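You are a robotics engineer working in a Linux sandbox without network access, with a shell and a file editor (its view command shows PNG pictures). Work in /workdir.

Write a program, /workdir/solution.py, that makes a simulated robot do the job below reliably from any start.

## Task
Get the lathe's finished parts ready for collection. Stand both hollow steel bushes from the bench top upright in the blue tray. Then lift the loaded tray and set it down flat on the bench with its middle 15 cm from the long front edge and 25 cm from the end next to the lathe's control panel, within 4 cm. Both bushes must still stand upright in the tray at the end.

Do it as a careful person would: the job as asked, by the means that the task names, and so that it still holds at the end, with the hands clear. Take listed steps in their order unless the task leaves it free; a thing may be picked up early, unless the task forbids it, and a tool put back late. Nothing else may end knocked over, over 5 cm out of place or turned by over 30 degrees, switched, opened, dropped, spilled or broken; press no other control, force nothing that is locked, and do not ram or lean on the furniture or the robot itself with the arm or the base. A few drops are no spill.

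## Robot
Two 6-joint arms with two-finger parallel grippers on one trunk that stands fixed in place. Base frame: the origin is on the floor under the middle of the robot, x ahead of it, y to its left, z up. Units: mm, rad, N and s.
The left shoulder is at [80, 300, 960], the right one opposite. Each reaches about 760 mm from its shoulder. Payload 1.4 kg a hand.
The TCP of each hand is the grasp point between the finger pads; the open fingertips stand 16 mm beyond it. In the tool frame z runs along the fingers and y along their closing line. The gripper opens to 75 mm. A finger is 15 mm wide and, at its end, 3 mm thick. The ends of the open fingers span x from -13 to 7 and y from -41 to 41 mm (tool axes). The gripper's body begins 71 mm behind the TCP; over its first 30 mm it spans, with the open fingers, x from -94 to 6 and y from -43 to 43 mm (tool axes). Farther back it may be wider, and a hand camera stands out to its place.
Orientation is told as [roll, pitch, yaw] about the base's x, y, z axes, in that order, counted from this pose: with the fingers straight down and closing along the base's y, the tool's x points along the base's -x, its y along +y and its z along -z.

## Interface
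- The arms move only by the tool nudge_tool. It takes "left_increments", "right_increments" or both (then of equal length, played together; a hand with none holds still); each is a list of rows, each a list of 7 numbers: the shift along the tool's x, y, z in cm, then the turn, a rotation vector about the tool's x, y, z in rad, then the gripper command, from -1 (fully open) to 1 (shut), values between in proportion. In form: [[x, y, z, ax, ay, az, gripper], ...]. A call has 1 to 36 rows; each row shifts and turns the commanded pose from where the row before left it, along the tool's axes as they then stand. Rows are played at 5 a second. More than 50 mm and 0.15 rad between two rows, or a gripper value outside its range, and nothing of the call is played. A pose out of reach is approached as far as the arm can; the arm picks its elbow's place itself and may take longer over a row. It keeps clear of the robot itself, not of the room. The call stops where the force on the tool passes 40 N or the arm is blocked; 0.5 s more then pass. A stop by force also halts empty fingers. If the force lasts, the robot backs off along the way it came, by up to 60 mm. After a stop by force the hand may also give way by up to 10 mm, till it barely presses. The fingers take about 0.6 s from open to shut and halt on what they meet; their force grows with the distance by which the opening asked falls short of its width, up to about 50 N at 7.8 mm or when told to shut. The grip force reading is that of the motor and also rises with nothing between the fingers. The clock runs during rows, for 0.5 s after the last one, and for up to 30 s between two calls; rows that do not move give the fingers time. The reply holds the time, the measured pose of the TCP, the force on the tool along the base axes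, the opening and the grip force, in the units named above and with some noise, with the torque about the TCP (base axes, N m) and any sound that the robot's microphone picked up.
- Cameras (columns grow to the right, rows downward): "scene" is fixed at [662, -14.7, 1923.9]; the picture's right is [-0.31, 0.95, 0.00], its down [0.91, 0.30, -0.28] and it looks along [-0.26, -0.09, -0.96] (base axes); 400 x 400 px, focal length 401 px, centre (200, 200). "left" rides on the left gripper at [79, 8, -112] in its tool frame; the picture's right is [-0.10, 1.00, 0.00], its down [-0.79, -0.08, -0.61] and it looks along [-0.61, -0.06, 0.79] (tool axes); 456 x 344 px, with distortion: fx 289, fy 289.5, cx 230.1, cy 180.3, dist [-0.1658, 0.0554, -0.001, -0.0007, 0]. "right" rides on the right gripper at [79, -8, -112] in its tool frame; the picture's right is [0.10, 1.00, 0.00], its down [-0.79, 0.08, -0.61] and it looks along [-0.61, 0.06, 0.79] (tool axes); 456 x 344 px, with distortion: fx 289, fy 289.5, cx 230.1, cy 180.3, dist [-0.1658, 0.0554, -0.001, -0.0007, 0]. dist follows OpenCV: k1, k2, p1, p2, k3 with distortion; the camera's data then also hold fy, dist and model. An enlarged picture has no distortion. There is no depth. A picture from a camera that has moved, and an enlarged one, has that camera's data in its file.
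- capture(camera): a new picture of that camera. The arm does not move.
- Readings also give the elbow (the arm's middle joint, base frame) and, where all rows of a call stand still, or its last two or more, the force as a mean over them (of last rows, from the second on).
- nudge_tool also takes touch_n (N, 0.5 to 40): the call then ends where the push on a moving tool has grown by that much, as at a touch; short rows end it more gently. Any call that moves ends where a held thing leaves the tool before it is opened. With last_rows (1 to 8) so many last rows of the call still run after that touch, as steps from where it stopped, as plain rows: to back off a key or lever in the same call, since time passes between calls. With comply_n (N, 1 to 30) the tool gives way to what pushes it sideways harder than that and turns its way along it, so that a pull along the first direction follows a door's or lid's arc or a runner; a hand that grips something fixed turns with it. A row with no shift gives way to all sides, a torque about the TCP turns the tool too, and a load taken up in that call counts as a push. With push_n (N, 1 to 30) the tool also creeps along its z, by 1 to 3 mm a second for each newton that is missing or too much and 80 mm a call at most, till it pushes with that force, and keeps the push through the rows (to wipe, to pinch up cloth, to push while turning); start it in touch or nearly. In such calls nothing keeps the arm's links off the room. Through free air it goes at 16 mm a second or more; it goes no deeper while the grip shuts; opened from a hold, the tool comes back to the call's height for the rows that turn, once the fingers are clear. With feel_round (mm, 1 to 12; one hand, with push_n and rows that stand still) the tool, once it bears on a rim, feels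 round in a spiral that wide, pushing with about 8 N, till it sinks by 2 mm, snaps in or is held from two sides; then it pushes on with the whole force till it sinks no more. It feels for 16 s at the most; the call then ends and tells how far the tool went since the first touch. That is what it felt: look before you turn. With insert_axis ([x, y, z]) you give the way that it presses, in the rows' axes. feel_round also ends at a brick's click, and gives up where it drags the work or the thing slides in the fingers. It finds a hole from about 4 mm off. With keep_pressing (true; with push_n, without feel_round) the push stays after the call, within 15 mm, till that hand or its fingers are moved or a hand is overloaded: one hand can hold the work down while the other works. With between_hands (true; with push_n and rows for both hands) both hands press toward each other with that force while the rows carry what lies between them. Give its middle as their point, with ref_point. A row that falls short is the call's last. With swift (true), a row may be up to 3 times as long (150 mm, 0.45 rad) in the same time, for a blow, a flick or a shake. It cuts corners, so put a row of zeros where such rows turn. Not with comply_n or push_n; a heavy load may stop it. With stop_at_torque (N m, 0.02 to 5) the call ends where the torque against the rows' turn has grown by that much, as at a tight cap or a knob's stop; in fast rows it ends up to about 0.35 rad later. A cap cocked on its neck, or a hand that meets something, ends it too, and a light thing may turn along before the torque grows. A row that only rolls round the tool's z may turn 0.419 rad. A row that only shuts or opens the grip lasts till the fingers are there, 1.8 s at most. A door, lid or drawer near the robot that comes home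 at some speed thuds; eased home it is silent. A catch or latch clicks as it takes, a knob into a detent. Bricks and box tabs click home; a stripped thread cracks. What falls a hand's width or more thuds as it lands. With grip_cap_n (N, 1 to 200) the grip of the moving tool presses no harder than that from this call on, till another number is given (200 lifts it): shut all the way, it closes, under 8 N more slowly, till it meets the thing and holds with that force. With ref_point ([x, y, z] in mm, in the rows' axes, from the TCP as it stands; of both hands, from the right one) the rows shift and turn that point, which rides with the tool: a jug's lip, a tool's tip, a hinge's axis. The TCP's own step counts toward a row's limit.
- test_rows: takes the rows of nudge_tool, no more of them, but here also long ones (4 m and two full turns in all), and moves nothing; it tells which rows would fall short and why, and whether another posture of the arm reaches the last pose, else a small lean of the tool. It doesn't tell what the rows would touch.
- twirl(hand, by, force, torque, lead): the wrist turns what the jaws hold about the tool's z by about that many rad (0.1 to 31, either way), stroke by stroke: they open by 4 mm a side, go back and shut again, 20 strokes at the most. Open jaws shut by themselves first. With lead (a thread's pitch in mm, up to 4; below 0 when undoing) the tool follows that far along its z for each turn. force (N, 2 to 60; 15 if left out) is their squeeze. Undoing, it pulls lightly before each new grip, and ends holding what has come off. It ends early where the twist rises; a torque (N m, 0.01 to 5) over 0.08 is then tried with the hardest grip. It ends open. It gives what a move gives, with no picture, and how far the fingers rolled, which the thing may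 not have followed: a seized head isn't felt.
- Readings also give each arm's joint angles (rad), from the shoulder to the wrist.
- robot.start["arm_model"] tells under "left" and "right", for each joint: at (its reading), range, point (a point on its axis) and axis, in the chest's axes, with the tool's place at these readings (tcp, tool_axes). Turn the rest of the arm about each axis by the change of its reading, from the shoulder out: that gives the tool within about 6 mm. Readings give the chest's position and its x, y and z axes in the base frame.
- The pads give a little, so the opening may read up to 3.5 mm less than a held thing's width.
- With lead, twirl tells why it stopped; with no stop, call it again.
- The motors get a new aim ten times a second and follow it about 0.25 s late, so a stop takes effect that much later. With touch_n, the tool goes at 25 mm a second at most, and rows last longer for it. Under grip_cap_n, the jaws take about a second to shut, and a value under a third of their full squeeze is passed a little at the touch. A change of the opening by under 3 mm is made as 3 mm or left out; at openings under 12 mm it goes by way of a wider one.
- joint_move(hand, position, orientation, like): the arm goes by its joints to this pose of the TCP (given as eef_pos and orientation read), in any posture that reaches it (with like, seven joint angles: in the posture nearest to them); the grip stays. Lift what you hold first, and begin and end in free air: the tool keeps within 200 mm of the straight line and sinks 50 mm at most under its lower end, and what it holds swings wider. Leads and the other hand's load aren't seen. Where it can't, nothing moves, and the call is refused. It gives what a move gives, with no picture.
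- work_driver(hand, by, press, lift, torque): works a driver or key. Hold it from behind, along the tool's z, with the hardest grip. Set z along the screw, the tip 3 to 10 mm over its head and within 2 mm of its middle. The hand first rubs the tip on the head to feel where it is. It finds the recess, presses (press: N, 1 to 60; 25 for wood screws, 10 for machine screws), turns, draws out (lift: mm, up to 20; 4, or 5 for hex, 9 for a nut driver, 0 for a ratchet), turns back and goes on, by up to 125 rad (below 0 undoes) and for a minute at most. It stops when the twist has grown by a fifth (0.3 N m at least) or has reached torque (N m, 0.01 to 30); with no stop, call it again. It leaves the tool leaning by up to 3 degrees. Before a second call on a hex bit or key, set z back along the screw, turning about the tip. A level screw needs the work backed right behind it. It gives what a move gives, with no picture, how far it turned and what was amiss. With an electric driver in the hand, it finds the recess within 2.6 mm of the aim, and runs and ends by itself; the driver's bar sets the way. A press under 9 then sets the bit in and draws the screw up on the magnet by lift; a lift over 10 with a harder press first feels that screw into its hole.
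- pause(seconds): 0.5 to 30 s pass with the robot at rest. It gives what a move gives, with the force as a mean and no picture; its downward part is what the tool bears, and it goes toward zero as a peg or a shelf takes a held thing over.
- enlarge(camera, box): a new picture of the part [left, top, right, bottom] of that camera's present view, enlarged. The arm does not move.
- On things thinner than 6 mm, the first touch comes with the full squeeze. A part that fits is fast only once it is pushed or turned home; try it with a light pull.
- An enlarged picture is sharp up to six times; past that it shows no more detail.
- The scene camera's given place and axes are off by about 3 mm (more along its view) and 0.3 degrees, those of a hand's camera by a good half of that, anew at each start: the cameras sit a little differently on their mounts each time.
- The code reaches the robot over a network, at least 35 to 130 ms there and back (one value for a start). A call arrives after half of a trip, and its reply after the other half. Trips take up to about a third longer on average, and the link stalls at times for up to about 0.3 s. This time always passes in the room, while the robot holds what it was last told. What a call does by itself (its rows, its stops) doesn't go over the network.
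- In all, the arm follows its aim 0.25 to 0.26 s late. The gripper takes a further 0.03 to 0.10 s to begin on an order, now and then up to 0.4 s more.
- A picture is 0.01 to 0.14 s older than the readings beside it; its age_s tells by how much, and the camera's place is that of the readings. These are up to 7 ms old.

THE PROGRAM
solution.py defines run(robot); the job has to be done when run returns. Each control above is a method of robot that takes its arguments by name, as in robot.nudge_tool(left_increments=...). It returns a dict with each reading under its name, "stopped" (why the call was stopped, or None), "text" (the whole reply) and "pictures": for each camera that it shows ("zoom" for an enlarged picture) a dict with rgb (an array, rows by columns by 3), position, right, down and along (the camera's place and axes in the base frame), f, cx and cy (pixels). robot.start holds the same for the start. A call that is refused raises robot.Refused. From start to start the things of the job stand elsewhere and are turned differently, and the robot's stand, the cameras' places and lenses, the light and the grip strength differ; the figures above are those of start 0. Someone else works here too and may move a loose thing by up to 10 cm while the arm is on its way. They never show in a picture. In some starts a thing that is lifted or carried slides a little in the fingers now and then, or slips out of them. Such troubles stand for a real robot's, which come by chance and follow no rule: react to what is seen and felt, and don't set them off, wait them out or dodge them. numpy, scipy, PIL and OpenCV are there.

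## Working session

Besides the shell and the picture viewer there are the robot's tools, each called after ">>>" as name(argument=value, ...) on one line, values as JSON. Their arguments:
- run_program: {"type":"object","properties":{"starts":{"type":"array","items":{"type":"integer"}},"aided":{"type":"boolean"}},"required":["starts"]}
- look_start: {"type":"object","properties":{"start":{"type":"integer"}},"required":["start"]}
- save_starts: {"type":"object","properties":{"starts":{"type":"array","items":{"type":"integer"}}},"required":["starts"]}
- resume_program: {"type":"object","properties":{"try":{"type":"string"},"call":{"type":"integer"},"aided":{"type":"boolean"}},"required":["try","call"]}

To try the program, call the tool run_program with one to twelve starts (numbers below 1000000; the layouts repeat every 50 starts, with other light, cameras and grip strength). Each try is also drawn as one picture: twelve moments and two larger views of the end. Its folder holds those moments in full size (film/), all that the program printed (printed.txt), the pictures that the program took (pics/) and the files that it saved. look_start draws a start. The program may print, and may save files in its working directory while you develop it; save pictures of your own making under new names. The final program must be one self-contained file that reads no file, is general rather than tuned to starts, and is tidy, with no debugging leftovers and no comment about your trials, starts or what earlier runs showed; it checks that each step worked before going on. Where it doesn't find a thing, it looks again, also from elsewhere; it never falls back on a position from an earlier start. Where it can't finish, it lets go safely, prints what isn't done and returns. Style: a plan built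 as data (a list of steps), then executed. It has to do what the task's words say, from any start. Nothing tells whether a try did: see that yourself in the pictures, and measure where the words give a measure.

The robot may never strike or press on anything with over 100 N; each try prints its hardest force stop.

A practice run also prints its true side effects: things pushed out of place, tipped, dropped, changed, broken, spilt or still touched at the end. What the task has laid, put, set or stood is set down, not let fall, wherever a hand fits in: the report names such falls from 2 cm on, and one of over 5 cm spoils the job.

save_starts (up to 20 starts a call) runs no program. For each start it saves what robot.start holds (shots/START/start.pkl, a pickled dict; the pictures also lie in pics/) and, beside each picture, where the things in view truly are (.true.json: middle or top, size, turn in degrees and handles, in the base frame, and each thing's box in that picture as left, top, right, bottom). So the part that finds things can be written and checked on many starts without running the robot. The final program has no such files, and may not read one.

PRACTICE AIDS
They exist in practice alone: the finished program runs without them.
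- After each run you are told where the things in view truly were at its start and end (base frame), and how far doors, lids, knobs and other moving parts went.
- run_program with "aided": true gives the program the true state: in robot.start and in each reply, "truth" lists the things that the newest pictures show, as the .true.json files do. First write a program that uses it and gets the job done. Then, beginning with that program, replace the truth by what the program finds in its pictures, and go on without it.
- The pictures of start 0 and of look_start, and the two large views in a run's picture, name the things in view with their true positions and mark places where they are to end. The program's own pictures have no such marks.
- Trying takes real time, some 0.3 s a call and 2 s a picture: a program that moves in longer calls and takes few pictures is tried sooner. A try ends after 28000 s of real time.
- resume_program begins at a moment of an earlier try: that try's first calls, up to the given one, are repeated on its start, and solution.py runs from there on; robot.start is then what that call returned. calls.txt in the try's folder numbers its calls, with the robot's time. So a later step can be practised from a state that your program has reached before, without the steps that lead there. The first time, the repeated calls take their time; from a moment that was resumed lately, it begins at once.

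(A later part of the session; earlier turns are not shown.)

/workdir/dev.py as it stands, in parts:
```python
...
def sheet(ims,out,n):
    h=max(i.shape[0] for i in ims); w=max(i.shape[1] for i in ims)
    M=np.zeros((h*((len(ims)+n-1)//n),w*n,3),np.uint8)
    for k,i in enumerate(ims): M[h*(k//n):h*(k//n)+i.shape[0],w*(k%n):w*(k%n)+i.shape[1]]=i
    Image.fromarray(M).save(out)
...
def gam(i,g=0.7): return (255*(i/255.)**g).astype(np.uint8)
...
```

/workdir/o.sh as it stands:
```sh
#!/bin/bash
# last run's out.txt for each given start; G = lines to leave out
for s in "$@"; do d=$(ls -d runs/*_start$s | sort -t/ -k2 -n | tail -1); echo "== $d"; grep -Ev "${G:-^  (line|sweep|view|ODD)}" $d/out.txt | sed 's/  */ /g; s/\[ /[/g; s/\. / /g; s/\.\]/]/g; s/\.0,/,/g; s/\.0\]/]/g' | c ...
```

View /workdir/runs/033_start443/film.png

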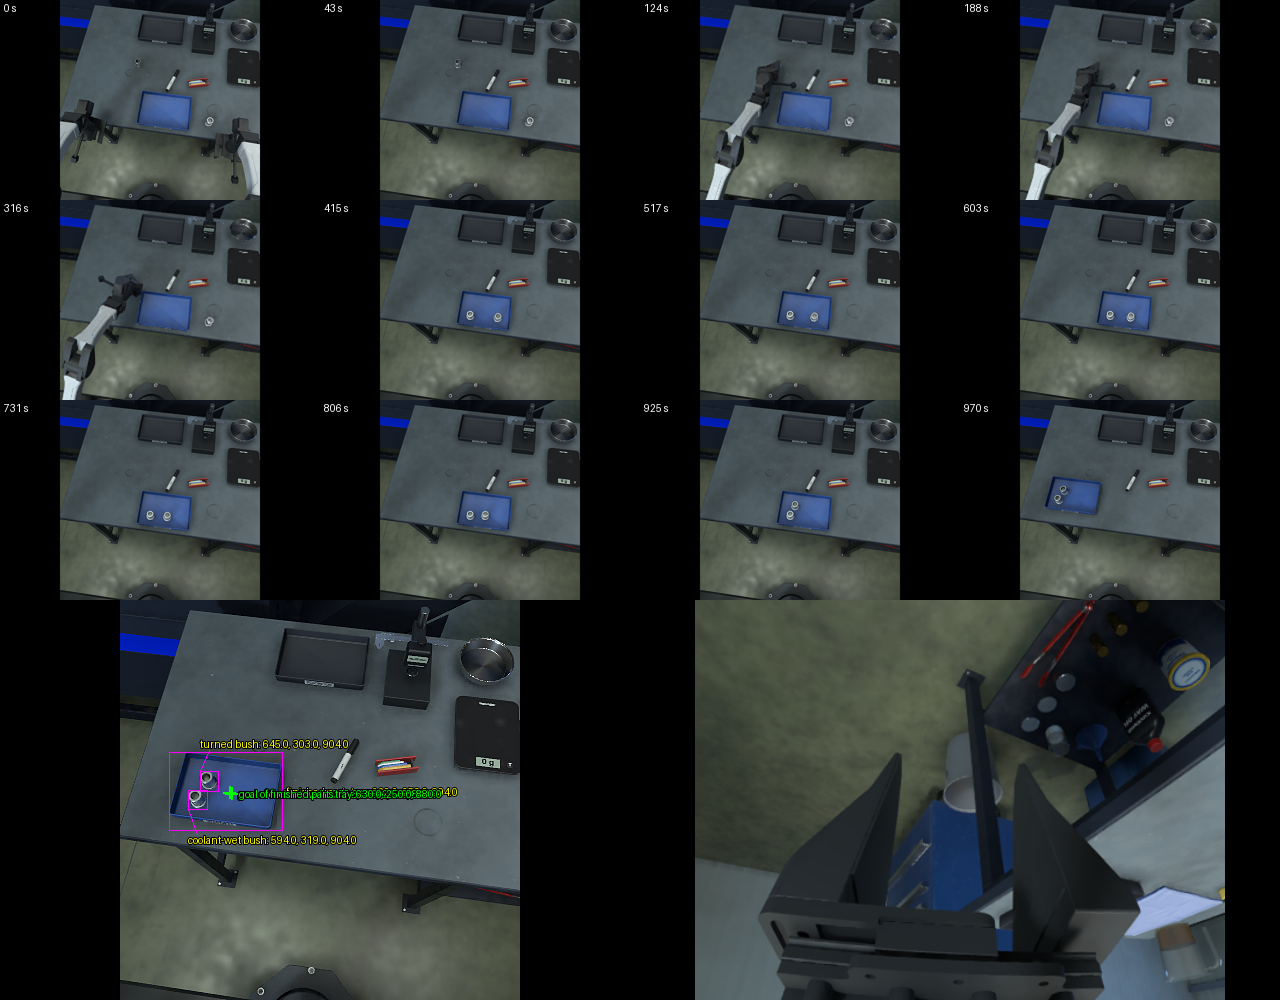

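```bash
cd /workdir && G='sweep|view|ODD|  bush' ./o.sh 443 | cut -c1-150 | sed -n '/STEP lift/,$p' | head -75
```

```text
STEP lift the loaded tray to its place
CARRY left 23.5 [0.7 83.5 22.8] lean 40 [0 0 20]
 sight tray [-2.2 2.4 -5.1] [1.3 2.9 0.5] 0.47 
 learn left [-2.8 -1.9 5.1] [0.6 -3.1 -0.5]
TROUBLE a pose is out of reach
 grip 57.6 57.6 0.0
 tray [587.4 -5 880 ] 90.0 match 0.91 share 0.94 
STEP lift the loaded tray to its place
CARRY left 33.5 [0.7 83.5 22.8] lean 40 [0 0 20]
 sight tray [-2.5 1.8 -5 ] [1.3 2.9 0.6] 0.47 
 learn left [-2.6 -1.2 5 ] [0.6 -3.1 -0.6]
TROUBLE a pose is out of reach
 grip 57.6 57.6 0.1
 tray [587.4 -5 880 ] 90.0 match 0.91 share 0.94 
STEP lift the loaded tray to its place
PLAN [('left', array([560.4, -69.1, 904 ]), 'cost 5.0 lean 50')] | carry 42.2 left [123.5 -20.9 22.8]
 sight bush [0.7 3.9 -11.2] [-0.3 -2 0 ] 0.37 
 learn left [3 -2.9 12 ] [-0.4 0.7 0 ]
 line left [519.2 -48.7 956.6] miss [2.1 1.9 -10.8] [0.7 0.1 0.1] trim [0 0 0] [0 0 0] q3 1.38
 sight bush [3.8 -0.8 -1 ] [0.6 -0.6 0 ] 0.38 
 learn left [-0.5 -4.2 13 ] [-0.7 0.7 -0 ]
 line left [538.4 -58.2 933.6] miss [4.9 -0.7 -5.5] [0.3 -0.2 -0 ] trim [0 0 0] [0 0 0] q3 1.31
 line left [538.4 -58.2 933.6] miss [-0.1 -1 1.5] [0.1 -0.2 -0 ] trim [4.9 -0.7 -5.5] [0 0 0] q3 1.29
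 sight bush [-0.6 -0.3 2.2] [0.3 3.4 -0 ] 0.28 
 learn left [-0.7 -4 10.3] [0 -0.4 -0 ]
 line left [560.4 -69.1 913 ] miss [-3.2 1.4 -2.5] [0.6 0.4 0.1] trim [4.9 -0.7 -5.5] [0 0 0] q3 1.09
 line left [560.4 -69.1 913 ] miss [-1.9 0.8 -0.1] [0.4 0.3 -0 ] trim [1.7 0.7 -8 ] [0 0 0] q3 1.10
 grip 0 31.0 52.8
 way [16.1 16.1 16.1 16.1]
 line left [560.4 -69.1 929.1] miss [6.2 -3.9 12.5] [-1.7 -2.5 0.3] trim [1.7 0.7 4 ] [0 0 0] q3 1.04
 line left [560.4 -69.1 929.1] miss [5.8 -4.2 3.4] [-1.9 -2.6 0.2] trim [1.7 0.7 16.5] [0 0 0] q3 1.00
 line left [582.3 -26.7 929.1] miss [6.6 -2.5 5.7] [-1.7 -3.1 0.7] trim [1.7 0.9 16.5] [0 0 0] q3 1.03
 line left [582.3 -26.7 929.1] miss [8.3 -4 6.4] [-2.1 -3.6 0.6] trim [1.7 0.9 22.1] [0 0 0] q3 1.03
 line left [582.3 -26.7 929.1] miss [7.5 -3 -1.2] [-1.9 -3.4 0.7] trim [1.7 0.9 28.5] [0 0 0] q3 1.00
 line left [604.2 15.7 929.1] miss [7.1 -2.3 -5.5] [-1.9 -3.4 0.8] trim [1.6 1 28.5] [0 0 0] q3 0.99
 line left [604.2 15.7 929.1] miss [6.6 -2.3 -4.6] [-1.7 -3.2 0.9] trim [1.6 1 23 ] [0 0 0] q3 1.00
 line left [626 58.1 929.1] miss [7.4 -1.7 -10.6] [-1.1 -2.7 0.8] trim [1.5 1.1 23 ] [0 0 0] q3 0.96
 line left [626 58.1 929.1] miss [6.4 -1.6 -7.7] [-1 -2.3 0.8] trim [1.5 1.1 12.4] [0 0 0] q3 0.98
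 line left [626 58.1 929.1] miss [7.2 -2.2 0.1] [-1 -2.4 0.8] trim [1.5 1.1 4.7] [0 0 0] q3 1.02
 tray [587.3 -91.3 880 ] 95.0 match 0.72 share 0.38 
TROUBLE the tray is no longer where it was
 line left [618.9 60.4 957.1] miss [6.3 -2.8 8.3] [-1.1 -2.4 0.3] trim [1.5 1.1 4.7] [0 0 0] q3 0.89
 line left [618.9 60.4 957.1] miss [5.4 -3 -1.5] [-1 -2.2 0.1] trim [1.5 1.1 13 ] [0 0 0] q3 0.85
 line left [600 16.9 957.1] miss [4.4 -6.7 5.3] [-1.5 -3.1 -0.4] trim [1.6 1 13 ] [0 0 0] q3 0.90
 line left [600 16.9 957.1] miss [4.8 -6.4 3.7] [-1.5 -3.1 -0.3] trim [1.6 1 18.3] [0 0 0] q3 0.89
 line left [581.1 -26.5 957.1] miss [4.9 -7 -0.2] [-1.5 -3.1 -0.5] trim [1.7 0.9 18.3] [0 0 0] q3 0.90
 line left [562.3 -69.9 957.1] miss [4.8 -7.1 -9.7] [-1.4 -2.2 -0.6] trim [1.7 0.7 18.3] [0 0 0] q3 0.88
 line left [562.3 -69.9 957.1] miss [3.1 -5.9 -7.2] [-0.8 -1.6 -0.5] trim [1.7 0.7 8.6] [0 0 0] q3 0.91
 line left [562.3 -69.9 957.1] miss [3.8 -6.3 1.3] [-1 -1.8 -0.5] trim [1.7 0.7 1.4] [0 0 0] q3 0.94
 line left [562.3 -69.9 913.1] miss [2.7 -3.8 -3.3] [-0.2 -0.7 -0.5] trim [0 0 0] [0 0 0] q3 1.10
 grip 50.8 50.8 0.2
 tray [587.4 -5 880 ] 90.0 match 0.91 share 0.92 
STEP lift the loaded tray to its place
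PLAN [('left', array([561.5, -61.5, 904 ]), 'cost 4.6 lean 50')] | carry 42.2 left [123.5 -20.9 22.8]
 sight bush [1 3.1 -11.8] [-0.6 -2 0 ] 0.38 
 learn left [2.4 -2.6 12.6] [-0.3 0.8 0 ]
 line left [520.1 -41.5 956.6] miss [2.3 2.8 -10.8] [0.6 0.2 0.2] trim [0 0 0] [0 0 0] q3 1.40
 sight bush [3 -0.1 -0.1] [0.6 -0.6 0 ] 0.37 
 learn left [-0.1 -3.9 12.8] [-0.6 0.8 -0 ]
 line left [539.4 -50.8 933.6] miss [5.9 -0.8 -5.1] [-0 -0.2 -0 ] trim [0 0 0] [0 0 0] q3 1.33
 line left [539.4 -50.8 933.6] miss [-0.2 -0.8 0.6] [-0.1 -0.2 -0.2] trim [5.9 -0.8 -5.1] [0 0 0] q3 1.32
 sight bush [-4.2 1.3 2 ] [0 4.3 0 ] 0.24 
 learn left [3.4 -3 10.3] [0.4 -0.6 -0 ]
 line left [561.5 -61.5 913 ] miss [-3.2 2 -3.3] [0.3 0.8 0 ] trim [5.9 -0.7 -5.1] [0 0 0] q3 1.15
 line left [561.5 -61.5 913 ] miss [-2 0.6 -0.1] [0.2 0.6 0 ] trim [2.7 1.3 -8.4] [0 0 0] q3 1.17
 grip 0 31.1 52.8
 way [16.1 16.1 16.1 16.1]
 line left [561.5 -61.5 929.1] miss [6.1 -5.2 13.6] [-1.9 -2.5 0.2] trim [2.7 1.3 3.6] [0 0 0] q3 1.11
 line left [561.5 -61.5 929.1] miss [5.6 -5.4 3.3] [-2.2 -2.8 0.1] trim [2.7 1.3 17.2] [0 0 0] q3 1.06
 line left [583 -21.6 929.1] miss [6.1 -3.3 2.6] [-2.2 -2.9 0.7] trim [2.6 1.5 17.2] [0 0 0] q3 1.07
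 line left [604.5 18.3 929.1] miss [6.8 -3.5 3.3] [-1.9 -3 0.8] trim [2.5 1.7 17.2] [0 0 0] q3 1.07
 line left [626.1 58.1 929.1] miss [7.9 -2.6 -5.2] [-1.1 -2.7 1 ] trim [2.4 1.9 17.2] [0 0 0] q3 1.03
 line left [626.1 58.1 929.1] miss [6.3 -2.2 -5.9] [-0.9 -2.2 0.8] trim [2.4 1.9 12 ] [0 0 0] q3 1.03
 line left [626.1 58.1 929.1] miss [6.8 -2.5 -1.5] [-0.9 -2.1 0.8] trim [2.4 1.9 6.1] [0 0 0] q3 1.05
 tray [587.4 -89.3 880 ] 95.0 match 0.72 share 0.39 
```

```bash
cd /workdir && G='sweep|view|line|learn|ODD|  bush|  tray|way' ./o.sh 439 | cut -c1-130 | grep -v "^PLAN\|^STEP"| head -120
```

```text
== runs/033_start439
 front 225.0 [669 -266.4 880 ] 691.6806505580608
 end [370.8 366.2 880 ] 343.4579379714511
 goal [485.6 127 880 ]
 sight bush [-13.7 -3.4 16.4] [-0.3 -1.1 0 ] 0.41 
 sight bush [1.3 -0.3 -0.2] [-0.9 0.9 0 ] 0.41 
 sight bush [-1.9 0.7 -0 ] [-0.3 -1.1 0 ] 0.39 
PULL r 784 cost 19.1 beyond 15 lean 80 [-18.7 -13.6 -0 ] [0.1 1.4 0.6 -0.2 1.7 1.6]
 sight bush [-13.3 -5 16 ] [-0.9 -0.6 0 ] 0.41 
 sight bush [0.2 -0.7 0.4] [-0.9 -0.3 0 ] 0.44 
 sight bush [-0.1 0.3 -0.1] [-2.3 -3.1 0 ] 0.44 
PULL r 781 cost 12.1 beyond 21 lean 82 [-28.5 -13.9 -0 ] [0.1 1.4 0.6 -0.3 1.7 1.6]
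 sight bush [-13.7 -2.2 16.2] [-1.7 -2.6 0 ] 0.39 
 sight bush [1 -2.3 1.2] [-2 -2.3 0 ] 0.45 
 sight bush [-0.1 0.7 -0.5] [-1.4 -1.4 0 ] 0.46 
PULL r 763 cost -5.1 beyond 21 lean 70 [-59.8 4.6 -0 ] [0.1 1.2 0.7 -0.1 1.8 1.6]
 sight bush [-12.7 -2.2 16.5] [-1.7 -2.6 0 ] 0.46 
 sight bush [-0.2 -0.8 -0.2] [-1.1 -1.4 0 ] 0.47 
 sight bush [0.7 -0.5 -1.3] [0 1.1 0 ] 0.44 
PULL r 759 cost -4.4 beyond 21 lean 70 [-54.7 24.8 -0 ] [0.1 1.2 0.7 -0 1.8 1.6]
 sight bush [-12 -3 15.9] [-1.4 -1.4 0 ] 0.46 
 sight bush [-0.1 -0.6 1.1] [-1.1 -1.7 0 ] 0.48 
 sight bush [0.9 -1 -1.5] [-1.4 -1.7 0 ] 0.46 
PULL r 753 cost -8.1 beyond 24 lean 70 [-59.8 4.5 -0 ] [0.1 1.2 0.7 -0.1 1.7 1.6]
 sight bush [-10 -2.9 15.4] [-0.6 -0.9 0 ] 0.48 
 sight bush [0.5 -1.4 -1.2] [0.6 1.4 -0 ] 0.48 
 sight bush [-0.5 0.1 -1.2] [0.3 0.6 -0 ] 0.48 
PULL r 732 cost -10.4 beyond 24 lean 66 [-54.7 24.6 -0 ] [0.1 1.1 0.8 0.1 1.8 1.7]
 sight bush [-9 -1.2 15.2] [-1.1 -1.4 0 ] 0.51 
 sight bush [-0.9 0.8 0.1] [-0.6 -1.4 0 ] 0.53 
 sight bush [-0 0.3 -0.8] [-0.6 -0.6 0 ] 0.54 
PULL r 701 cost -12.8 beyond 24 lean 60 [-55.1 23.8 -0 ] [0.1 1 1 0.1 1.7 1.6]
 sight bush [-8.4 -0.9 15.5] [-1.1 -2 0 ] 0.53 
 sight bush [-0.9 0.5 -0.6] [-1.1 -1.1 0 ] 0.54 
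 sight bush [-0.2 0.2 -0.7] [-0.9 -1.1 0 ] 0.53 
PULL r 682 cost -7.9 beyond 24 lean 58 [-43.9 10 -0 ] [0.1 0.9 1.1 0.1 1.5 1.5]
 sight bush [-7.3 -1.1 13.4] [-1.1 -2 0 ] 0.48 
 sight bush [-1.6 0.1 1 ] [-0.9 -1.4 0 ] 0.50 
 sight bush [2.7 -0.8 -2.6] [-1.7 -1.7 0 ] 0.51 
PULL r 658 cost -5.1 beyond 24 lean 58 [-30 1.3 -0 ] [0.1 0.8 1.3 -0 1.5 1.5]
 sight bush [38.5 -4.9 4.2] [-0.9 0.3 0 ] 0.37 
TROUBLE the bush is no longer where it was
 grip 74.1 74.1 0.0
 sight bush [-0.1 3 2.2] [-0.6 -0.6 0 ] 0.61 
 sight bush [-4.1 -4.7 2 ] [-0.6 0.3 0 ] 0.61 
 sight bush [-0.5 -1.2 -0.2] [-0.6 0.3 0 ] 0.64 
PULL r 738 cost -9.7 beyond 24 lean 70 [-59.7 6.1 -0 ] [0.1 1.2 0.8 -0.1 1.8 1.7]
 sight bush [-2 -0.5 4.1] [-1.7 0.3 0 ] 0.60 
 sight bush [-2.2 1 0.1] [-0.3 0 0 ] 0.56 
 sight bush [0.3 -0.4 -0.5] [-0.3 0 0 ] 0.59 
PULL r 713 cost -11.9 beyond 24 lean 64 [-59.7 6 -0 ] [0.1 1.1 0.9 0 1.8 1.7]
 sight bush [0.7 0.3 2 ] [-0.6 -0.9 0 ] 0.56 
 sight bush [-0.9 -0.5 0.1] [-0.3 -0.3 0 ] 0.54 
 sight bush [-2.3 -3.1 0.7] [-1.1 1.1 0 ] 0.57 
PULL r 679 cost -12.7 beyond 24 lean 58 [-59.7 6 -0 ] [0 1 1 0.1 1.5 1.5]
 sight bush [-2.4 -1.6 2.4] [-1.1 1.4 0 ] 0.56 
 sight bush [2.1 1 -1 ] [0 -0.9 0 ] 0.58 
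 sight bush [-2.4 -1.8 1 ] [-0.6 0.3 0 ] 0.61 
PULL r 651 cost -8.0 beyond 24 lean 58 [-59.7 6.4 -0 ] [0 0.8 1.3 0 1.5 1.5]
 sight bush [-2.9 -2.2 3.9] [0.3 -4.9 0 ] 0.36 
 sight bush [4.2 -2 -1.9] [0.9 -1.4 0 ] 0.38 
 sight bush [-2.3 2.9 2.9] [-0.6 2.9 0 ] 0.45 
 grip 0 30.9 57.6
 sight tray [0.4 -6.4 2.3] [-0.4 2 0 ] 0.59 
 wanted [523.1 -58.6 904 ] miss [-3.3 2.7 -1.9]
 grip 52.0 52.0 0.1
 sight bush [9.7 -2.8 9.5] [0.3 -1.7 0 ] 0.27 
TROUBLE the bush is no longer where it was
 grip 73.7 73.8 0.1
 sight bush [-2.4 -2.9 14.3] [-2.6 -3.1 0 ] 0.29 
TROUBLE the bush is no longer where it was
 grip 73.7 73.8 0.1
 sight bush [8.7 -2.8 11 ] [-1.1 -4.3 0 ] 0.28 
TROUBLE the bush is no longer where it was
 grip 73.7 73.8 0.1
 sight bush [10.8 -3.2 9.8] [-0.3 -2.3 0 ] 0.28 
TROUBLE the bush is no longer where it was
 grip 73.7 73.8 0.0
 sight bush [-2.1 -1.8 13.7] [-2 -3.4 0 ] 0.28 
TROUBLE the bush is no longer where it was
 grip 73.7 73.8 0.0
 sight bush [-2.2 -2.5 14 ] [-1.4 -3.1 0 ] 0.36 
 sight bush [0.4 -0.6 -0.3] [0.6 -4.3 0 ] 0.34 
 sight bush [4.2 0.3 1.1] [-2 -0.3 0 ] 0.36 
 grip 0 30.9 56.8
 sight tray [-5.7 2.7 1 ] [-0.9 -0.3 1.4] 0.40 
 wanted [583.2 -14.8 904 ] miss [-3 -1.9 -2.2]
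 grip 52.0 51.7 0.1
CARRY right 27.4 [123.5 1.5 23.1] lean 35 [0 0 35]
 sight tray [3.4 8.1 7.5] [-0.5 -3.3 1.4] 0.47 
 sight tray [-0.2 0.6 0.4] [-0.1 -0.2 -0.1] 0.42 
 sight tray [0 -0.1 -0.1] [0 0 -0] 0.38 
 grip 0 2.7 57.4
 grip 38.0 37.7 0.0
FINAL tray [481.5 123.4 880 ] goal [485.6 127 880 ] [(array([429.6, 170 , 904 ]), np.True_), (array([413.5, 100 , 904 ]), np.True_
```

```bash
cd /workdir && cat src/b_bush.py; grep -B1 -A1 "sight bush" runs/033_start439/out.txt | grep -A1 view | grep -B1 "0\.2[0-9] $\|0\.3[0-6] $" | cut -c1-100; grep "sweep left" runs/033_start443/out.txt | sed -n '/.*/p' | awk 'NR>22 && NR<34' | cut -c1-170
```

```text
# ---------------------------------------------------------------- seeing bushes

BENCH_Z = 880.0
BUSH_RADIUS, BUSH_HEIGHT, BORE_RADIUS, FLANGE_RADIUS, FLANGE_HEIGHT = 16.0, 40.0, 10.0, 19.5, 7.0
LYING_TILT, LYING_HEIGHT = np.radians(96), 17.5


class Bush:
    """A bush by its middle and its axis, which points away from the flange."""

    def __init__(self, middle, axis=UP):
        self.middle, self.axis = middle, axis

    @classmethod
    def standing(cls, ground):
        return cls(ground + BUSH_HEIGHT / 2 * UP)

    @classmethod
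    def lying(cls, ground, yaw):
        return cls(ground + LYING_HEIGHT * UP, np.sin(LYING_TILT) * heading(yaw) + np.cos(LYING_TILT) * UP)

    @property
    def upright(self):
        return self.axis[2] > 0.7

    @property
    def foot(self):
        return self.middle - self.axis * BUSH_HEIGHT / 2

    @property
    def yaw(self):
        return np.arctan2(self.axis[1], self.axis[0])

    @property
    def frame(self):
        return turn(UP * self.yaw) @ turn([0, np.arccos(np.clip(self.axis[2], -1, 1)), 0])

    def rims(self):
        """Points round both its ends."""
        ends = ((FLANGE_RADIUS, 0), (BUSH_RADIUS, BUSH_HEIGHT))
        points = [radius * heading(a) + z * UP for radius, z in ends for a in np.arange(12) * np.pi / 6]
        return self.foot + np.array(points) @ self.frame.T

    def edges(self, eye):
        """Points, counted from its middle, and tangents of the edges that it shows from eye."""
        toward = (eye - self.middle) @ self.frame
        front = np.arctan2(toward[1], toward[0])
        slope = np.hypot(*toward[:2]) / max(abs(toward[2]), 1e-3)
        if toward[2] > 0:
            arcs = ((BUSH_RADIUS - 0.9, BUSH_HEIGHT, 36, np.pi), (BORE_RADIUS, BUSH_HEIGHT, 30, np.pi),
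                    (FLANGE_RADIUS - 0.8, FLANGE_HEIGHT, 22, 1.9), (FLANGE_RADIUS, 0.5, 10, 1.5))
        else:
            arcs = ((FLANGE_RADIUS - 0.4, 0, 40, np.pi), (FLANGE_RADIUS, FLANGE_HEIGHT - 0.5, 18, 1.5),
                    (BUSH_RADIUS, BUSH_HEIGHT - 0.5, 16, 1.5))
        points, tangents = [], []
        for radius, z, count, half in arcs:
            count = int(count * (np.clip(2.5 / (slope + 1e-3), 0.35, 1) if half == np.pi else 1))
            for a in front + half * (2 * (np.arange(count) + 0.5) / count - 1):
                points.append(radius * heading(a) + z * UP)
                tangents.append(heading(a + np.pi / 2))
        sides = [(BUSH_RADIUS, z) for z in np.linspace(FLANGE_HEIGHT + 3, BUSH_HEIGHT - 3, int(min(12, 9 * slope)))]
        for radius, z in sides + [(FLANGE_RADIUS, z) for z in (2, 3.5, 5) if slope > 2]:
            for a in (front - 1.5, front + 1.5):
                points.append(radius * heading(a) + z * UP)
                tangents.append(UP)
        return (np.array(points) - UP * BUSH_HEIGHT / 2) @ self.frame.T, np.array(tangents) @ self.frame.T


def edge_field(view, blur):
    """Strength and direction of a picture's edges, as (strength, cos 2a, sin 2a) * strength."""
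    image = cv2.GaussianBlur(np.sqrt(view["rgb"].astype(np.float32) + 4), (0, 0), blur)
    gx, gy = (cv2.Sobel(image, cv2.CV_32F, *order) for order in ((1, 0), (0, 1)))
    xx, yy, xy = (gx * gx).sum(2), (gy * gy).sum(2), (gx * gy).sum(2)
    size = np.sqrt(xx + yy) + 1e-6
    strength = size / (size + max(4 * np.median(size), np.percentile(size, 90))) * ~view.get("hidden", np.False_)
    return np.dstack([strength, strength * (xx - yy) / size ** 2, strength * 2 * xy / size ** 2])


def edge_match(view, field, points, tangents):
    """Mean agreement of model edges (last two axes of points) with a picture's edges."""
    pixels = project(view, points)
    along = project(view, points + tangents) - pixels
    along /= np.linalg.norm(along, axis=-1, keepdims=True) + 1e-9
    f = np.nan_to_num(sample(field, pixels))
    return np.mean(f[..., 1] * (along[..., 1] ** 2 - along[..., 0] ** 2) - 2 * f[..., 2] * along[..., 0] * along[..., 1], -1)


def grid(*axes):
    return np.stack(np.meshgrid(*axes, indexing="ij"), -1).reshape(-1, len(axes))


def climb(score, start, steps, rounds=4):
    """Local maximum of a function that scores many parameter rows at once."""
    best, steps = np.array(start, float), np.array(steps, float)
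    moves = grid(*[(0, -1, 1) if step else (0,) for step in steps])
    for _ in range(rounds):
        for _ in range(12):
            values = score(best + moves * steps)
            pick = int(np.argmax(values))
            if pick == 0:
                break
            best += moves[pick] * steps
        steps /= 2
    return best, float(values[pick])


def tipped(points, tilts):
    """Points turned by each of the small rotation vectors in tilts."""
    return points @ Rotation.from_rotvec(tilts).as_matrix().transpose(0, 2, 1)


def fit_bush(view, guesses, in_sight, span, depth=0.0, tilt=0.0):
    """The bush that best matches a picture within span of one of the guesses, and that match.

    in_sight tells for an eye and an array of points which of them can be seen.
    With depth, its distance from the camera may differ that much; else it keeps to the guess's height.
    With tilt, its axis may differ by about that many rad.
    """
    toward = view["position"] - guesses[0].middle
    distance = np.linalg.norm(toward)
    toward /= distance
    across = np.cross(UP, toward)
    across /= np.linalg.norm(across)
    axes = np.array([across, np.cross(toward, across), toward] if depth else np.eye(3))
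    coarse, fine = (edge_field(view, max(blur * view["f"] / distance, 0.7)) for blur in (0.7, 0.3))
    models = []
    for guess in guesses:
        points, tangents = guess.edges(view["position"])
        shown = in_sight(view["position"], guess.middle + points)
        models.append((guess, points[shown], tangents[shown]) if shown.sum() > 20 else (guess, points, tangents))

    def posed(guess, points, rows):
        pivot = guess.axis * BUSH_HEIGHT / 4
        return tipped(points - pivot, rows[:, 3:] @ guess.frame.T[:2]) + pivot + guess.middle + (rows[:, :3] @ axes)[:, None]

    def score(field, model, rows):
        guess, points, tangents = model
        match = edge_match(view, field, posed(guess, points, rows), tangents)
        return match - 0.02 * (rows[:, 3:] ** 2).sum(1) / max(tilt, 1e-3) ** 2

    shifts = np.arange(-span, span + 0.1, 1.5)
    rows = grid(shifts, shifts, np.arange(-depth, depth + 0.1, distance / 20), [0], [0])
    values = np.array([np.concatenate([score(coarse, model, part) for part in np.array_split(rows, len(rows) // 4000 + 1)])
                       for model in models])
    steps = np.array([1, 1, distance / 40 if depth else 0, tilt / 2, tilt / 2])
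    fits = []
    for _ in range(3 + len(models) // 2):
        which, index = np.unravel_index(np.argmax(values), values.shape)
        values[which, np.abs(rows[:, :2] - rows[index, :2]).max(1) < 2] = -1
        row, _ = climb(partial(score, coarse, models[which]), rows[index], steps, 2)
        fits.append((guesses[which], *climb(partial(score, fine, models[which]), row, steps / 2, 3)))
    guess, row, match = max(fits, key=lambda fit: fit[2])
    middle, tip = posed(guess, np.array([np.zeros(3), guess.axis]), row[None])[0]
    return Bush(middle, tip - middle), match
  view 41
  sight bush [-2.9 -2.2  3.9] [ 0.3 -4.9  0. ] 0.36 
--
  view 45
  sight bush [ 9.7 -2.8  9.5] [ 0.3 -1.7  0. ] 0.27 
--
  view 46
  sight bush [-2.4 -2.9 14.3] [-2.6 -3.1  0. ] 0.29 
--
  view 47
  sight bush [ 8.7 -2.8 11. ] [-1.1 -4.3  0. ] 0.28 
--
  view 48
  sight bush [10.8 -3.2  9.8] [-0.3 -2.3  0. ] 0.28 
--
  view 49
  sight bush [-2.1 -1.8 13.7] [-2.  -3.4  0. ] 0.28 
--
  view 50
  sight bush [-2.2 -2.5 14. ] [-1.4 -3.1  0. ] 0.36 
--
  view 51
  sight bush [ 0.4 -0.6 -0.3] [ 0.6 -4.3  0. ] 0.34 
--
  view 52
  sight bush [4.2 0.3 1.1] [-2.  -0.3  0. ] 0.36 
  sweep left [ 174.1  544.7 1020. ] miss [-2.2 -4.1  0.6] q [-1.1 -0.1  1.8  1.2  1.6 -0. ]
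  sweep left [721.3 180.7 974.5] miss [ 3.5 -0.2 -1.9] q [ 0.2  0.8  1.3 -0.1  1.8  1.7]
  sweep left [730.6 170.9 989.9] miss [ 0.2 -1.9 11.4] q [ 0.2  0.8  1.3 -0.2  1.8  1.7]
  sweep left [ 174.1  544.7 1020. ] miss [-2.9 -4.   1. ] q [-1.1 -0.1  1.8  1.2  1.6 -0. ]
  sweep left [700.4 196.8 976. ] miss [ 3.5 -2.3 -1.2] q [ 0.2  0.7  1.4  0.   1.4 -1.7]
  sweep left [707.  193.3 986.3] miss [0.7 0.5 9.4] q [ 0.2  0.7  1.3  0.   1.4 -1.7]
  sweep left [ 174.1  544.7 1020. ] miss [-2.8 -2.7  0.6] q [-1.1 -0.1  1.8  1.2  1.6 -0. ]
  sweep left [670.3 199.2 976.5] miss [ 4.   0.5 -1.5] q [ 0.3  0.6  1.5  0.   1.6 -1.5]
  sweep left [680.9 200.7 990.1] miss [-0.1  1.3  7.3] q [ 0.2  0.6  1.4  0.1  1.5 -1.6]
  sweep left [ 174.1  544.7 1020. ] miss [-0.9 -1.4  0. ] q [-1.1 -0.1  1.8  1.2  1.6 -0. ]
  sweep left [631.6 204.1 976.6] miss [ 4.5 -1.4 -2.8] q [0.2 0.6 1.3 0.3 1.6 0. ]
```

```bash
cd /workdir && cat > t17.py <<'E'
from dev import *
ims=[gam(pickle.load(open(f'runs/033_start439/view{k}.pkl','rb'))[2]['rgb']) for k in (45,46,50,51)]
sheet(ims,'v.png',2)
E
python3 t17.py; grep -A3 "CARRY" runs/033_start443/out.txt | grep sweep | cut -c1-170; grep -h -A1 CARRY runs/03[123]*/out.txt | grep sweep | sed 's/.*q //' | sort | uniq | head -60
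```

```text
  sweep left [503.9  -4.9 972.8] miss [  1.6  -2.2 -11.7] q [ 0.5  1.   0.5  1.3  1.  -1. ]
  sweep left [503.9  -4.9 972.8] miss [  0.1  -2.1 -11.2] q [ 0.5  1.   0.5  1.3  1.  -1. ]
  sweep left [560.6 118.3 972.3] miss [ 3.6 -1.8 -0.6] q [0.4 0.5 1.3 0.5 1.9 0.3]
[ 0.3  0.7  1.1  1.2  0.8 -1.3]
[ 0.4 -0.   1.8  1.3  1.2 -1.4]
[ 0.5  1.   0.5  1.3  1.  -1. ]
[ 0.6  0.1  1.8  1.1  1.2 -1.2]
[ 0.6  0.4  1.4  1.2  1.4 -0.7]
[ 0.6  0.7  0.9  0.9  1.5 -0.1]
[ 0.6  0.7  1.   1.3  0.9 -1.3]
[ 0.6  0.8  0.7  1.3  0.9 -1.1]
[ 0.6  0.8  0.8  1.1  1.  -0.8]
[ 0.6  0.8  0.8  1.1  1.1 -0.8]
[ 0.6  0.8  0.9  1.   1.1 -0.7]
[ 0.6  0.9  0.7  1.1  1.  -0.8]
[ 0.7  0.3  1.4  1.1  1.3 -0.8]
[ 0.7  0.4  1.3  1.1  1.2 -0.8]
[ 0.7  0.4  1.3  1.2  1.4 -0.8]
[ 0.7  0.4  1.4  1.1  1.3 -0.8]
[ 0.7  0.5  1.2  1.1  1.2 -0.8]
[ 0.7  0.5  1.3  1.1  1.2 -0.8]
[ 0.7  0.5  1.3  1.1  1.3 -0.7]
[ 0.7  0.5  1.3  1.1  1.3 -0.8]
[ 0.8  0.4  1.3  1.1  1.3 -0.7]
[ 0.8  0.4  1.5  0.8  1.1 -0.7]
[ 0.8  0.5  1.3  1.1  1.3 -0.8]
[ 0.8  0.6  1.   1.2  1.3 -0.7]
[ 0.8  0.6  1.1  1.1  1.3 -0.7]
[ 0.8  0.6  1.1  1.3  1.2 -1.2]
[ 0.8  0.7  0.9  1.1  1.1 -0.8]
[ 0.8  0.7  1.   1.1  1.2 -0.7]
[ 0.9  0.5  1.3  1.   1.3 -0.6]
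[ 0.9  0.6  1.   1.2  1.2 -0.8]
[ 0.9  0.6  1.1  0.9  1.4 -0.3]
[ 0.9  0.7  0.9  1.1  1.2 -0.6]
[ 0.9  0.7  1.   1.1  1.2 -0.7]
[ 1.   0.5  1.2  1.   1.4 -0.4]
[ 1.   0.7  1.   0.9  1.3 -0.5]
[ 1.   0.7  1.   1.1  1.3 -0.5]
[0.2 0.6 1.1 1.1 1.8 0.5]
[0.4 0.4 1.4 0.9 1.7 0.3]
[0.4 0.5 1.3 0.5 1.9 0.3]
[0.4 0.7 0.9 1.1 1.9 0.7]
[0.5 0.5 1.2 1.  1.6 0.1]
[0.6 0.6 1.1 1.1 1.8 0.4]
[0.7 0.7 1.  1.  2.  0.6]
[0.9 1.  0.5 0.9 1.6 0.1]
```

View /workdir/v.png

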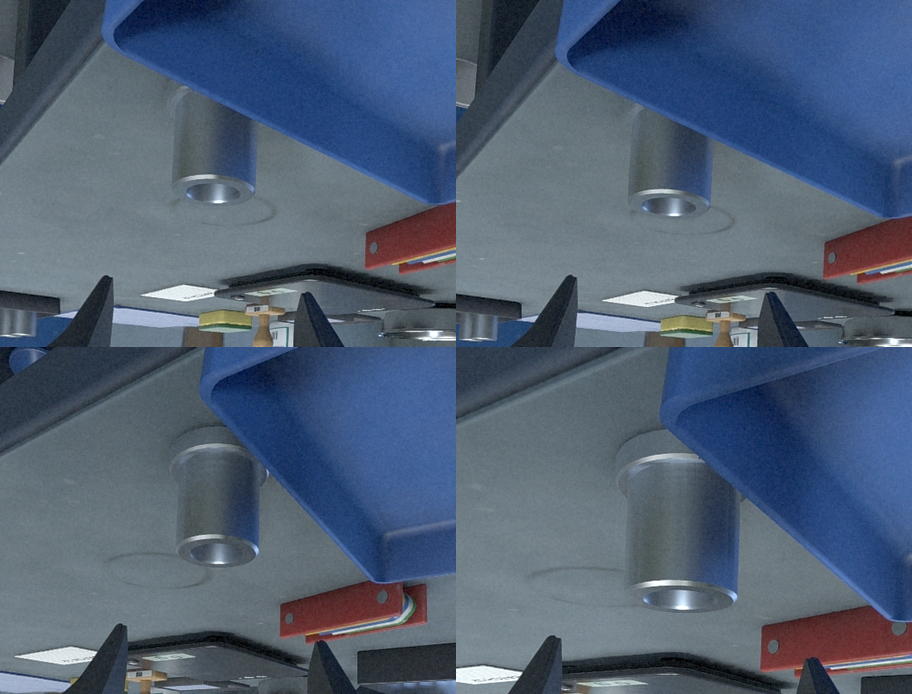

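```bash
cd /workdir && grep -B1 -H "TROUBLE the bush is no" runs/02[0-9]*/out.txt runs/03[123]*/out.txt | grep "sight bush" | sed 's/  */ /g; s/out.txt-//; s/runs.//' | cut -c1-150; for s in 411 204 400 444 436; do G='sweep|view|line|learn|ODD' ./o.sh $s | grep -E "front|end|goal|FINAL|CARRY"; done; python3 - <<'E'
import glob,re,numpy as np
m=[]
for f in glob.glob('runs/03[123]*/out.txt'):
    L=[l for l in open(f) if 'sight bush' in l or 'STEP' in l]
    for a,b in zip(L,L[1:]):
        if 'STEP' in a and 'sight' in b: m.append(float(b.split()[-1]))
print(len(m),np.sort(m)[:30])
E
```

```text
020_start203/ sight bush [6.6 1.6 4.9] [ 0.6 -2.9 0. ] 0.12 
020_start203/ sight bush [ -6.7 -52.9 -16.1] [-3.4 1.1 0. ] 0.32 
020_start203/ sight bush [-0.7 -2.4 -0.1] [ 0. -0.3 0. ] 0.30 
020_start203/ sight bush [-0.7 -0.3 0.3] [-0.3 -0.6 0. ] 0.32 
020_start203/ sight bush [-0.4 -1.3 0.2] [ 0.3 -0.3 0. ] 0.31 
020_start203/ sight bush [-0.5 1.1 0. ] [ 0.6 0. -0. ] 0.29 
020_start203/ sight bush [-0.7 -2. 0.2] [-0.3 -0.6 0. ] 0.30 
020_start203/ sight bush [-0.8 -1.5 -0.7] [ 0.3 -0.6 0. ] 0.31 
020_start203/ sight bush [-0.9 -8.6 -2.7] [ 0.3 0.6 -0. ] 0.28 
020_start204/ sight bush [-6.4 -9.7 30.8] [ 0.3 -3.1 0. ] 0.39 
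020_start204/ sight bush [-5.4 -9. 30.6] [ 0.9 -3.1 0. ] 0.38 
020_start204/ sight bush [ -5.5 -10.3 29.2] [ 0.3 -2.6 0. ] 0.40 
020_start204/ sight bush [ -5.5 -10.3 30.3] [ 0.6 -3.4 0. ] 0.42 
020_start204/ sight bush [-5.6 -9.5 30. ] [ 0.3 -3.1 0. ] 0.39 
020_start204/ sight bush [ -5.7 -10. 30.1] [ 1.1 -5.7 0. ] 0.41 
020_start204/ sight bush [ -5.2 -10. 30.1] [ 0. -3.4 0. ] 0.41 
020_start204/ sight bush [ -5.5 -11.9 29.4] [ 0.3 -2.6 0. ] 0.41 
020_start204/ sight bush [ -6.1 -10.7 30.5] [ 0.3 -3.1 0. ] 0.42 
020_start204/ sight bush [ -5.7 -10.4 29.6] [ 1.7 -4.6 0. ] 0.41 
020_start204/ sight bush [-5.4 -9.7 30.3] [ 0.3 -3.7 0. ] 0.45 
020_start204/ sight bush [ -5. -10.6 30.3] [ 0. -2.9 0. ] 0.42 
020_start204/ sight bush [ -5.1 -10.1 30.6] [ 0.3 -3.4 0. ] 0.43 
020_start204/ sight bush [-5.7 -9.6 30.4] [ 0.3 -3.4 0. ] 0.44 
020_start204/ sight bush [ -4.9 -10.7 31.7] [ 0. -3.7 0. ] 0.45 
020_start204/ sight bush [-5.3 -9.8 30.1] [ 0.6 -3.1 0. ] 0.43 
020_start204/ sight bush [ -4.5 -10.3 29.7] [ 0.3 -3.4 0. ] 0.45 
020_start204/ sight bush [ -5.6 -10.8 30.5] [ 0.3 -3.4 0. ] 0.45 
020_start204/ sight bush [-4.9 -9.9 30. ] [ 0.6 -3.7 0. ] 0.44 
020_start204/ sight bush [ -5. -10.5 29.5] [ 0. -3.1 0. ] 0.45 
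020_start204/ sight bush [-5.4 -9.9 30.9] [ 0. -3.7 0. ] 0.46 
020_start204/ sight bush [ -2.9 -13.6 28.1] [ 0. -5.4 0. ] 0.48 
020_start210/ sight bush [-18.6 -13.5 -0.5] [-1.1 2. 0. ] 0.53 
020_start213/ sight bush [-3.9 -1.1 0.8] [ 0. -3.1 0. ] 0.31 
020_start213/ sight bush [-0.7 -1.7 0.5] [-0.3 0. 0. ] 0.33 
020_start213/ sight bush [-6. -1.1 1.6] [ 0. -3.4 0. ] 0.29 
020_start213/ sight bush [-3.4 -0.9 1.1] [ 0.3 -3.1 0. ] 0.30 
020_start213/ sight bush [ 3.6 0.7 -1.4] [ 0.3 0.3 -0. ] 0.32 
020_start213/ sight bush [-0.1 -1.4 0. ] [ 0.3 0.3 -0. ] 0.33 
020_start213/ sight bush [-3.9 -1.8 1.2] [ 0. -3.1 0. ] 0.30 
020_start223/ sight bush [-1.2 -2.3 0.7] [ 0.3 0. -0. ] 0.32 
020_start223/ sight bush [11.8 9. -6.4] [-1.7 0. 0. ] 0.09 
020_start231/ sight bush [ 8.8 5.1 -31.3] [-0.9 4.9 0. ] 0.40 
020_start231/ sight bush [ 8.8 5. -31.2] [-1.4 4.6 0. ] 0.38 
020_start231/ sight bush [ 7.1 7.6 -30.6] [-1.1 2.3 0. ] 0.33 
020_start231/ sight bush [ 8.5 4.5 -30.7] [-1.4 4.3 0. ] 0.38 
020_start231/ sight bush [ 7.1 7. -30.6] [-0.6 2.6 0. ] 0.35 
020_start235/ sight bush [ 3.5 17.9 -22.5] [ 2.3 -1.1 0. ] 0.10 
020_start239/ sight bush [0.5 0. 0.4] [-0.3 -1.1 0. ] 0.32 
023_start204/ sight bush [26.1 16.5 43.5] [-3.7 -0.3 0. ] 0.16 
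023_start204/ sight bush [ 7.1 19.4 33.3] [-0.6 0.3 0. ] 0.31 
023_start216/ sight bush [-22. 30.2 26.7] [-2.6 2.3 0. ] 0.22 
023_start221/ sight bush [ 18.1 -13.3 23.9] [-0.6 0.6 0. ] 0.25 
023_start223/ sight bush [14. -6. -0.4] [0. 0.6 0. ] 0.10 
023_start224/ sight bush [ 8. 3. -11.] [0. 0.3 0. ] 0.05 
023_start241/ sight bush [ 8.6 14.8 -18.3] [ 0.3 0.9 -0. ] 0.08 
028_start231/ sight bush [ -1.1 -14.1 -11.3] [ 2. 2. -0.] 0.14 T=[841.0, 62.0, 900.0] y91.0 t0 z[880.0, 920.0]
031_start402/ sight bush [-18.6 29.9 -11.9] [-2. 0. 0.] 0.19 
031_start410/ sight bush [-2.6 -3.7 16.1] [ 0.9 -0.6 0. ] 0.11 
032_start429/ sight bush [ 6.1 7. 14.7] [ 0.6 0. -0. ] 0.07 
033_start436/ sight bush [21.8 4.3 -2.1] [0. 0.9 0. ] 0.04 
033_start439/ sight bush [38.5 -4.9 4.2] [-0.9 0.3 0. ] 0.37 
033_start439/ sight bush [ 9.7 -2.8 9.5] [ 0.3 -1.7 0. ] 0.27 
033_start439/ sight bush [-2.4 -2.9 14.3] [-2.6 -3.1 0. ] 0.29 
033_start439/ sight bush [ 8.7 -2.8 11. ] [-1.1 -4.3 0. ] 0.28 
033_start439/ sight bush [10.8 -3.2 9.8] [-0.3 -2.3 0. ] 0.28 
033_start439/ sight bush [-2.1 -1.8 13.7] [-2. -3.4 0. ] 0.28 
033_start440/ sight bush [ 2.5 10.6 -9.9] [-3.1 0.9 0. ] 0.06 
033_start444/ sight bush [16.2 -6.6 -5.2] [-1.1 -1.1 0. ] 0.07 
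033_start445/ sight bush [ 7.6 -9. 9.2] [-1.4 2.6 0. ] 0.21 
 front 180.0 [283 -48 880] 600.9161591128435
 end [401.6 442.1 880 ] 164.5045909472
 goal [433 192.1 880 ]
CARRY left 15.0 [-1.9 83.5 23.5] lean 25 [0 0 -10]
FINAL tray [429.6 175 880 ] goal [433 192.1 880 ] [(array([399.2, 233.5, 904 ]), np.True_), (array([398.9, 102.8, 904 ]), np.True_)] t 126.7 45.5
 front 180.0 [337.8 10.2 880 ] 495.7565122918749
 end [471.2 452.4 880 ] 185.54125542167432
 goal [487.8 202.4 880 ]
CARRY left 15.8 [0 83.5 23.5] lean 25 [0 0 0]
FINAL tray [498 194 880] goal [487.8 202.4 880 ] [(array([468.2, 261.1, 904 ]), np.True_), (array([469.5, 120.1, 904 ]), np.True_)] t 156.1 60.4
 front 180.0 [341 -83 880] 475.44601738154074
 end [607.9 399.6 880 ] 342.89626565091675
 goal [492 150 880]
CARRY left 15.6 [0.3 83.5 23.4] lean 30 [0 0 10]
FINAL tray [494.1 138.5 880 ] goal [492 150 880] [(array([468.9, 70.1, 904 ]), np.True_), (array([457.5, 206.2, 904 ]), np.True_)] t 135.8 50.2
 front 180.0 [333.5 -69.1 880 ] 692.8749615660062
 end [585.2 448 880 ] 378.46925744220596
 goal [482.5 197.7 880 ]
CARRY left 15.6 [0.2 83.5 23.5] lean 25 [0 0 0]
CARRY left 21.7 [0.1 83.5 22.8] lean 40 [0 0 0]
FINAL tray [483.9 186.4 880 ] goal [482.5 197.7 880 ] [(array([459 , 116.8, 904 ]), np.True_), (array([456., 256., 904]), np.True_)] t 179.3 88.1
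138 [0.19 0.27 0.28 0.28 0.28 0.29 0.34 0.34 0.36 0.36 0.36 0.37 0.37 0.38
 0.38 0.38 0.39 0.39 0.39 0.4  0.4  0.41 0.41 0.41 0.41 0.42 0.43 0.43
 0.44 0.45]grep: runs/040_start436/out.txt: No such file or directory
```

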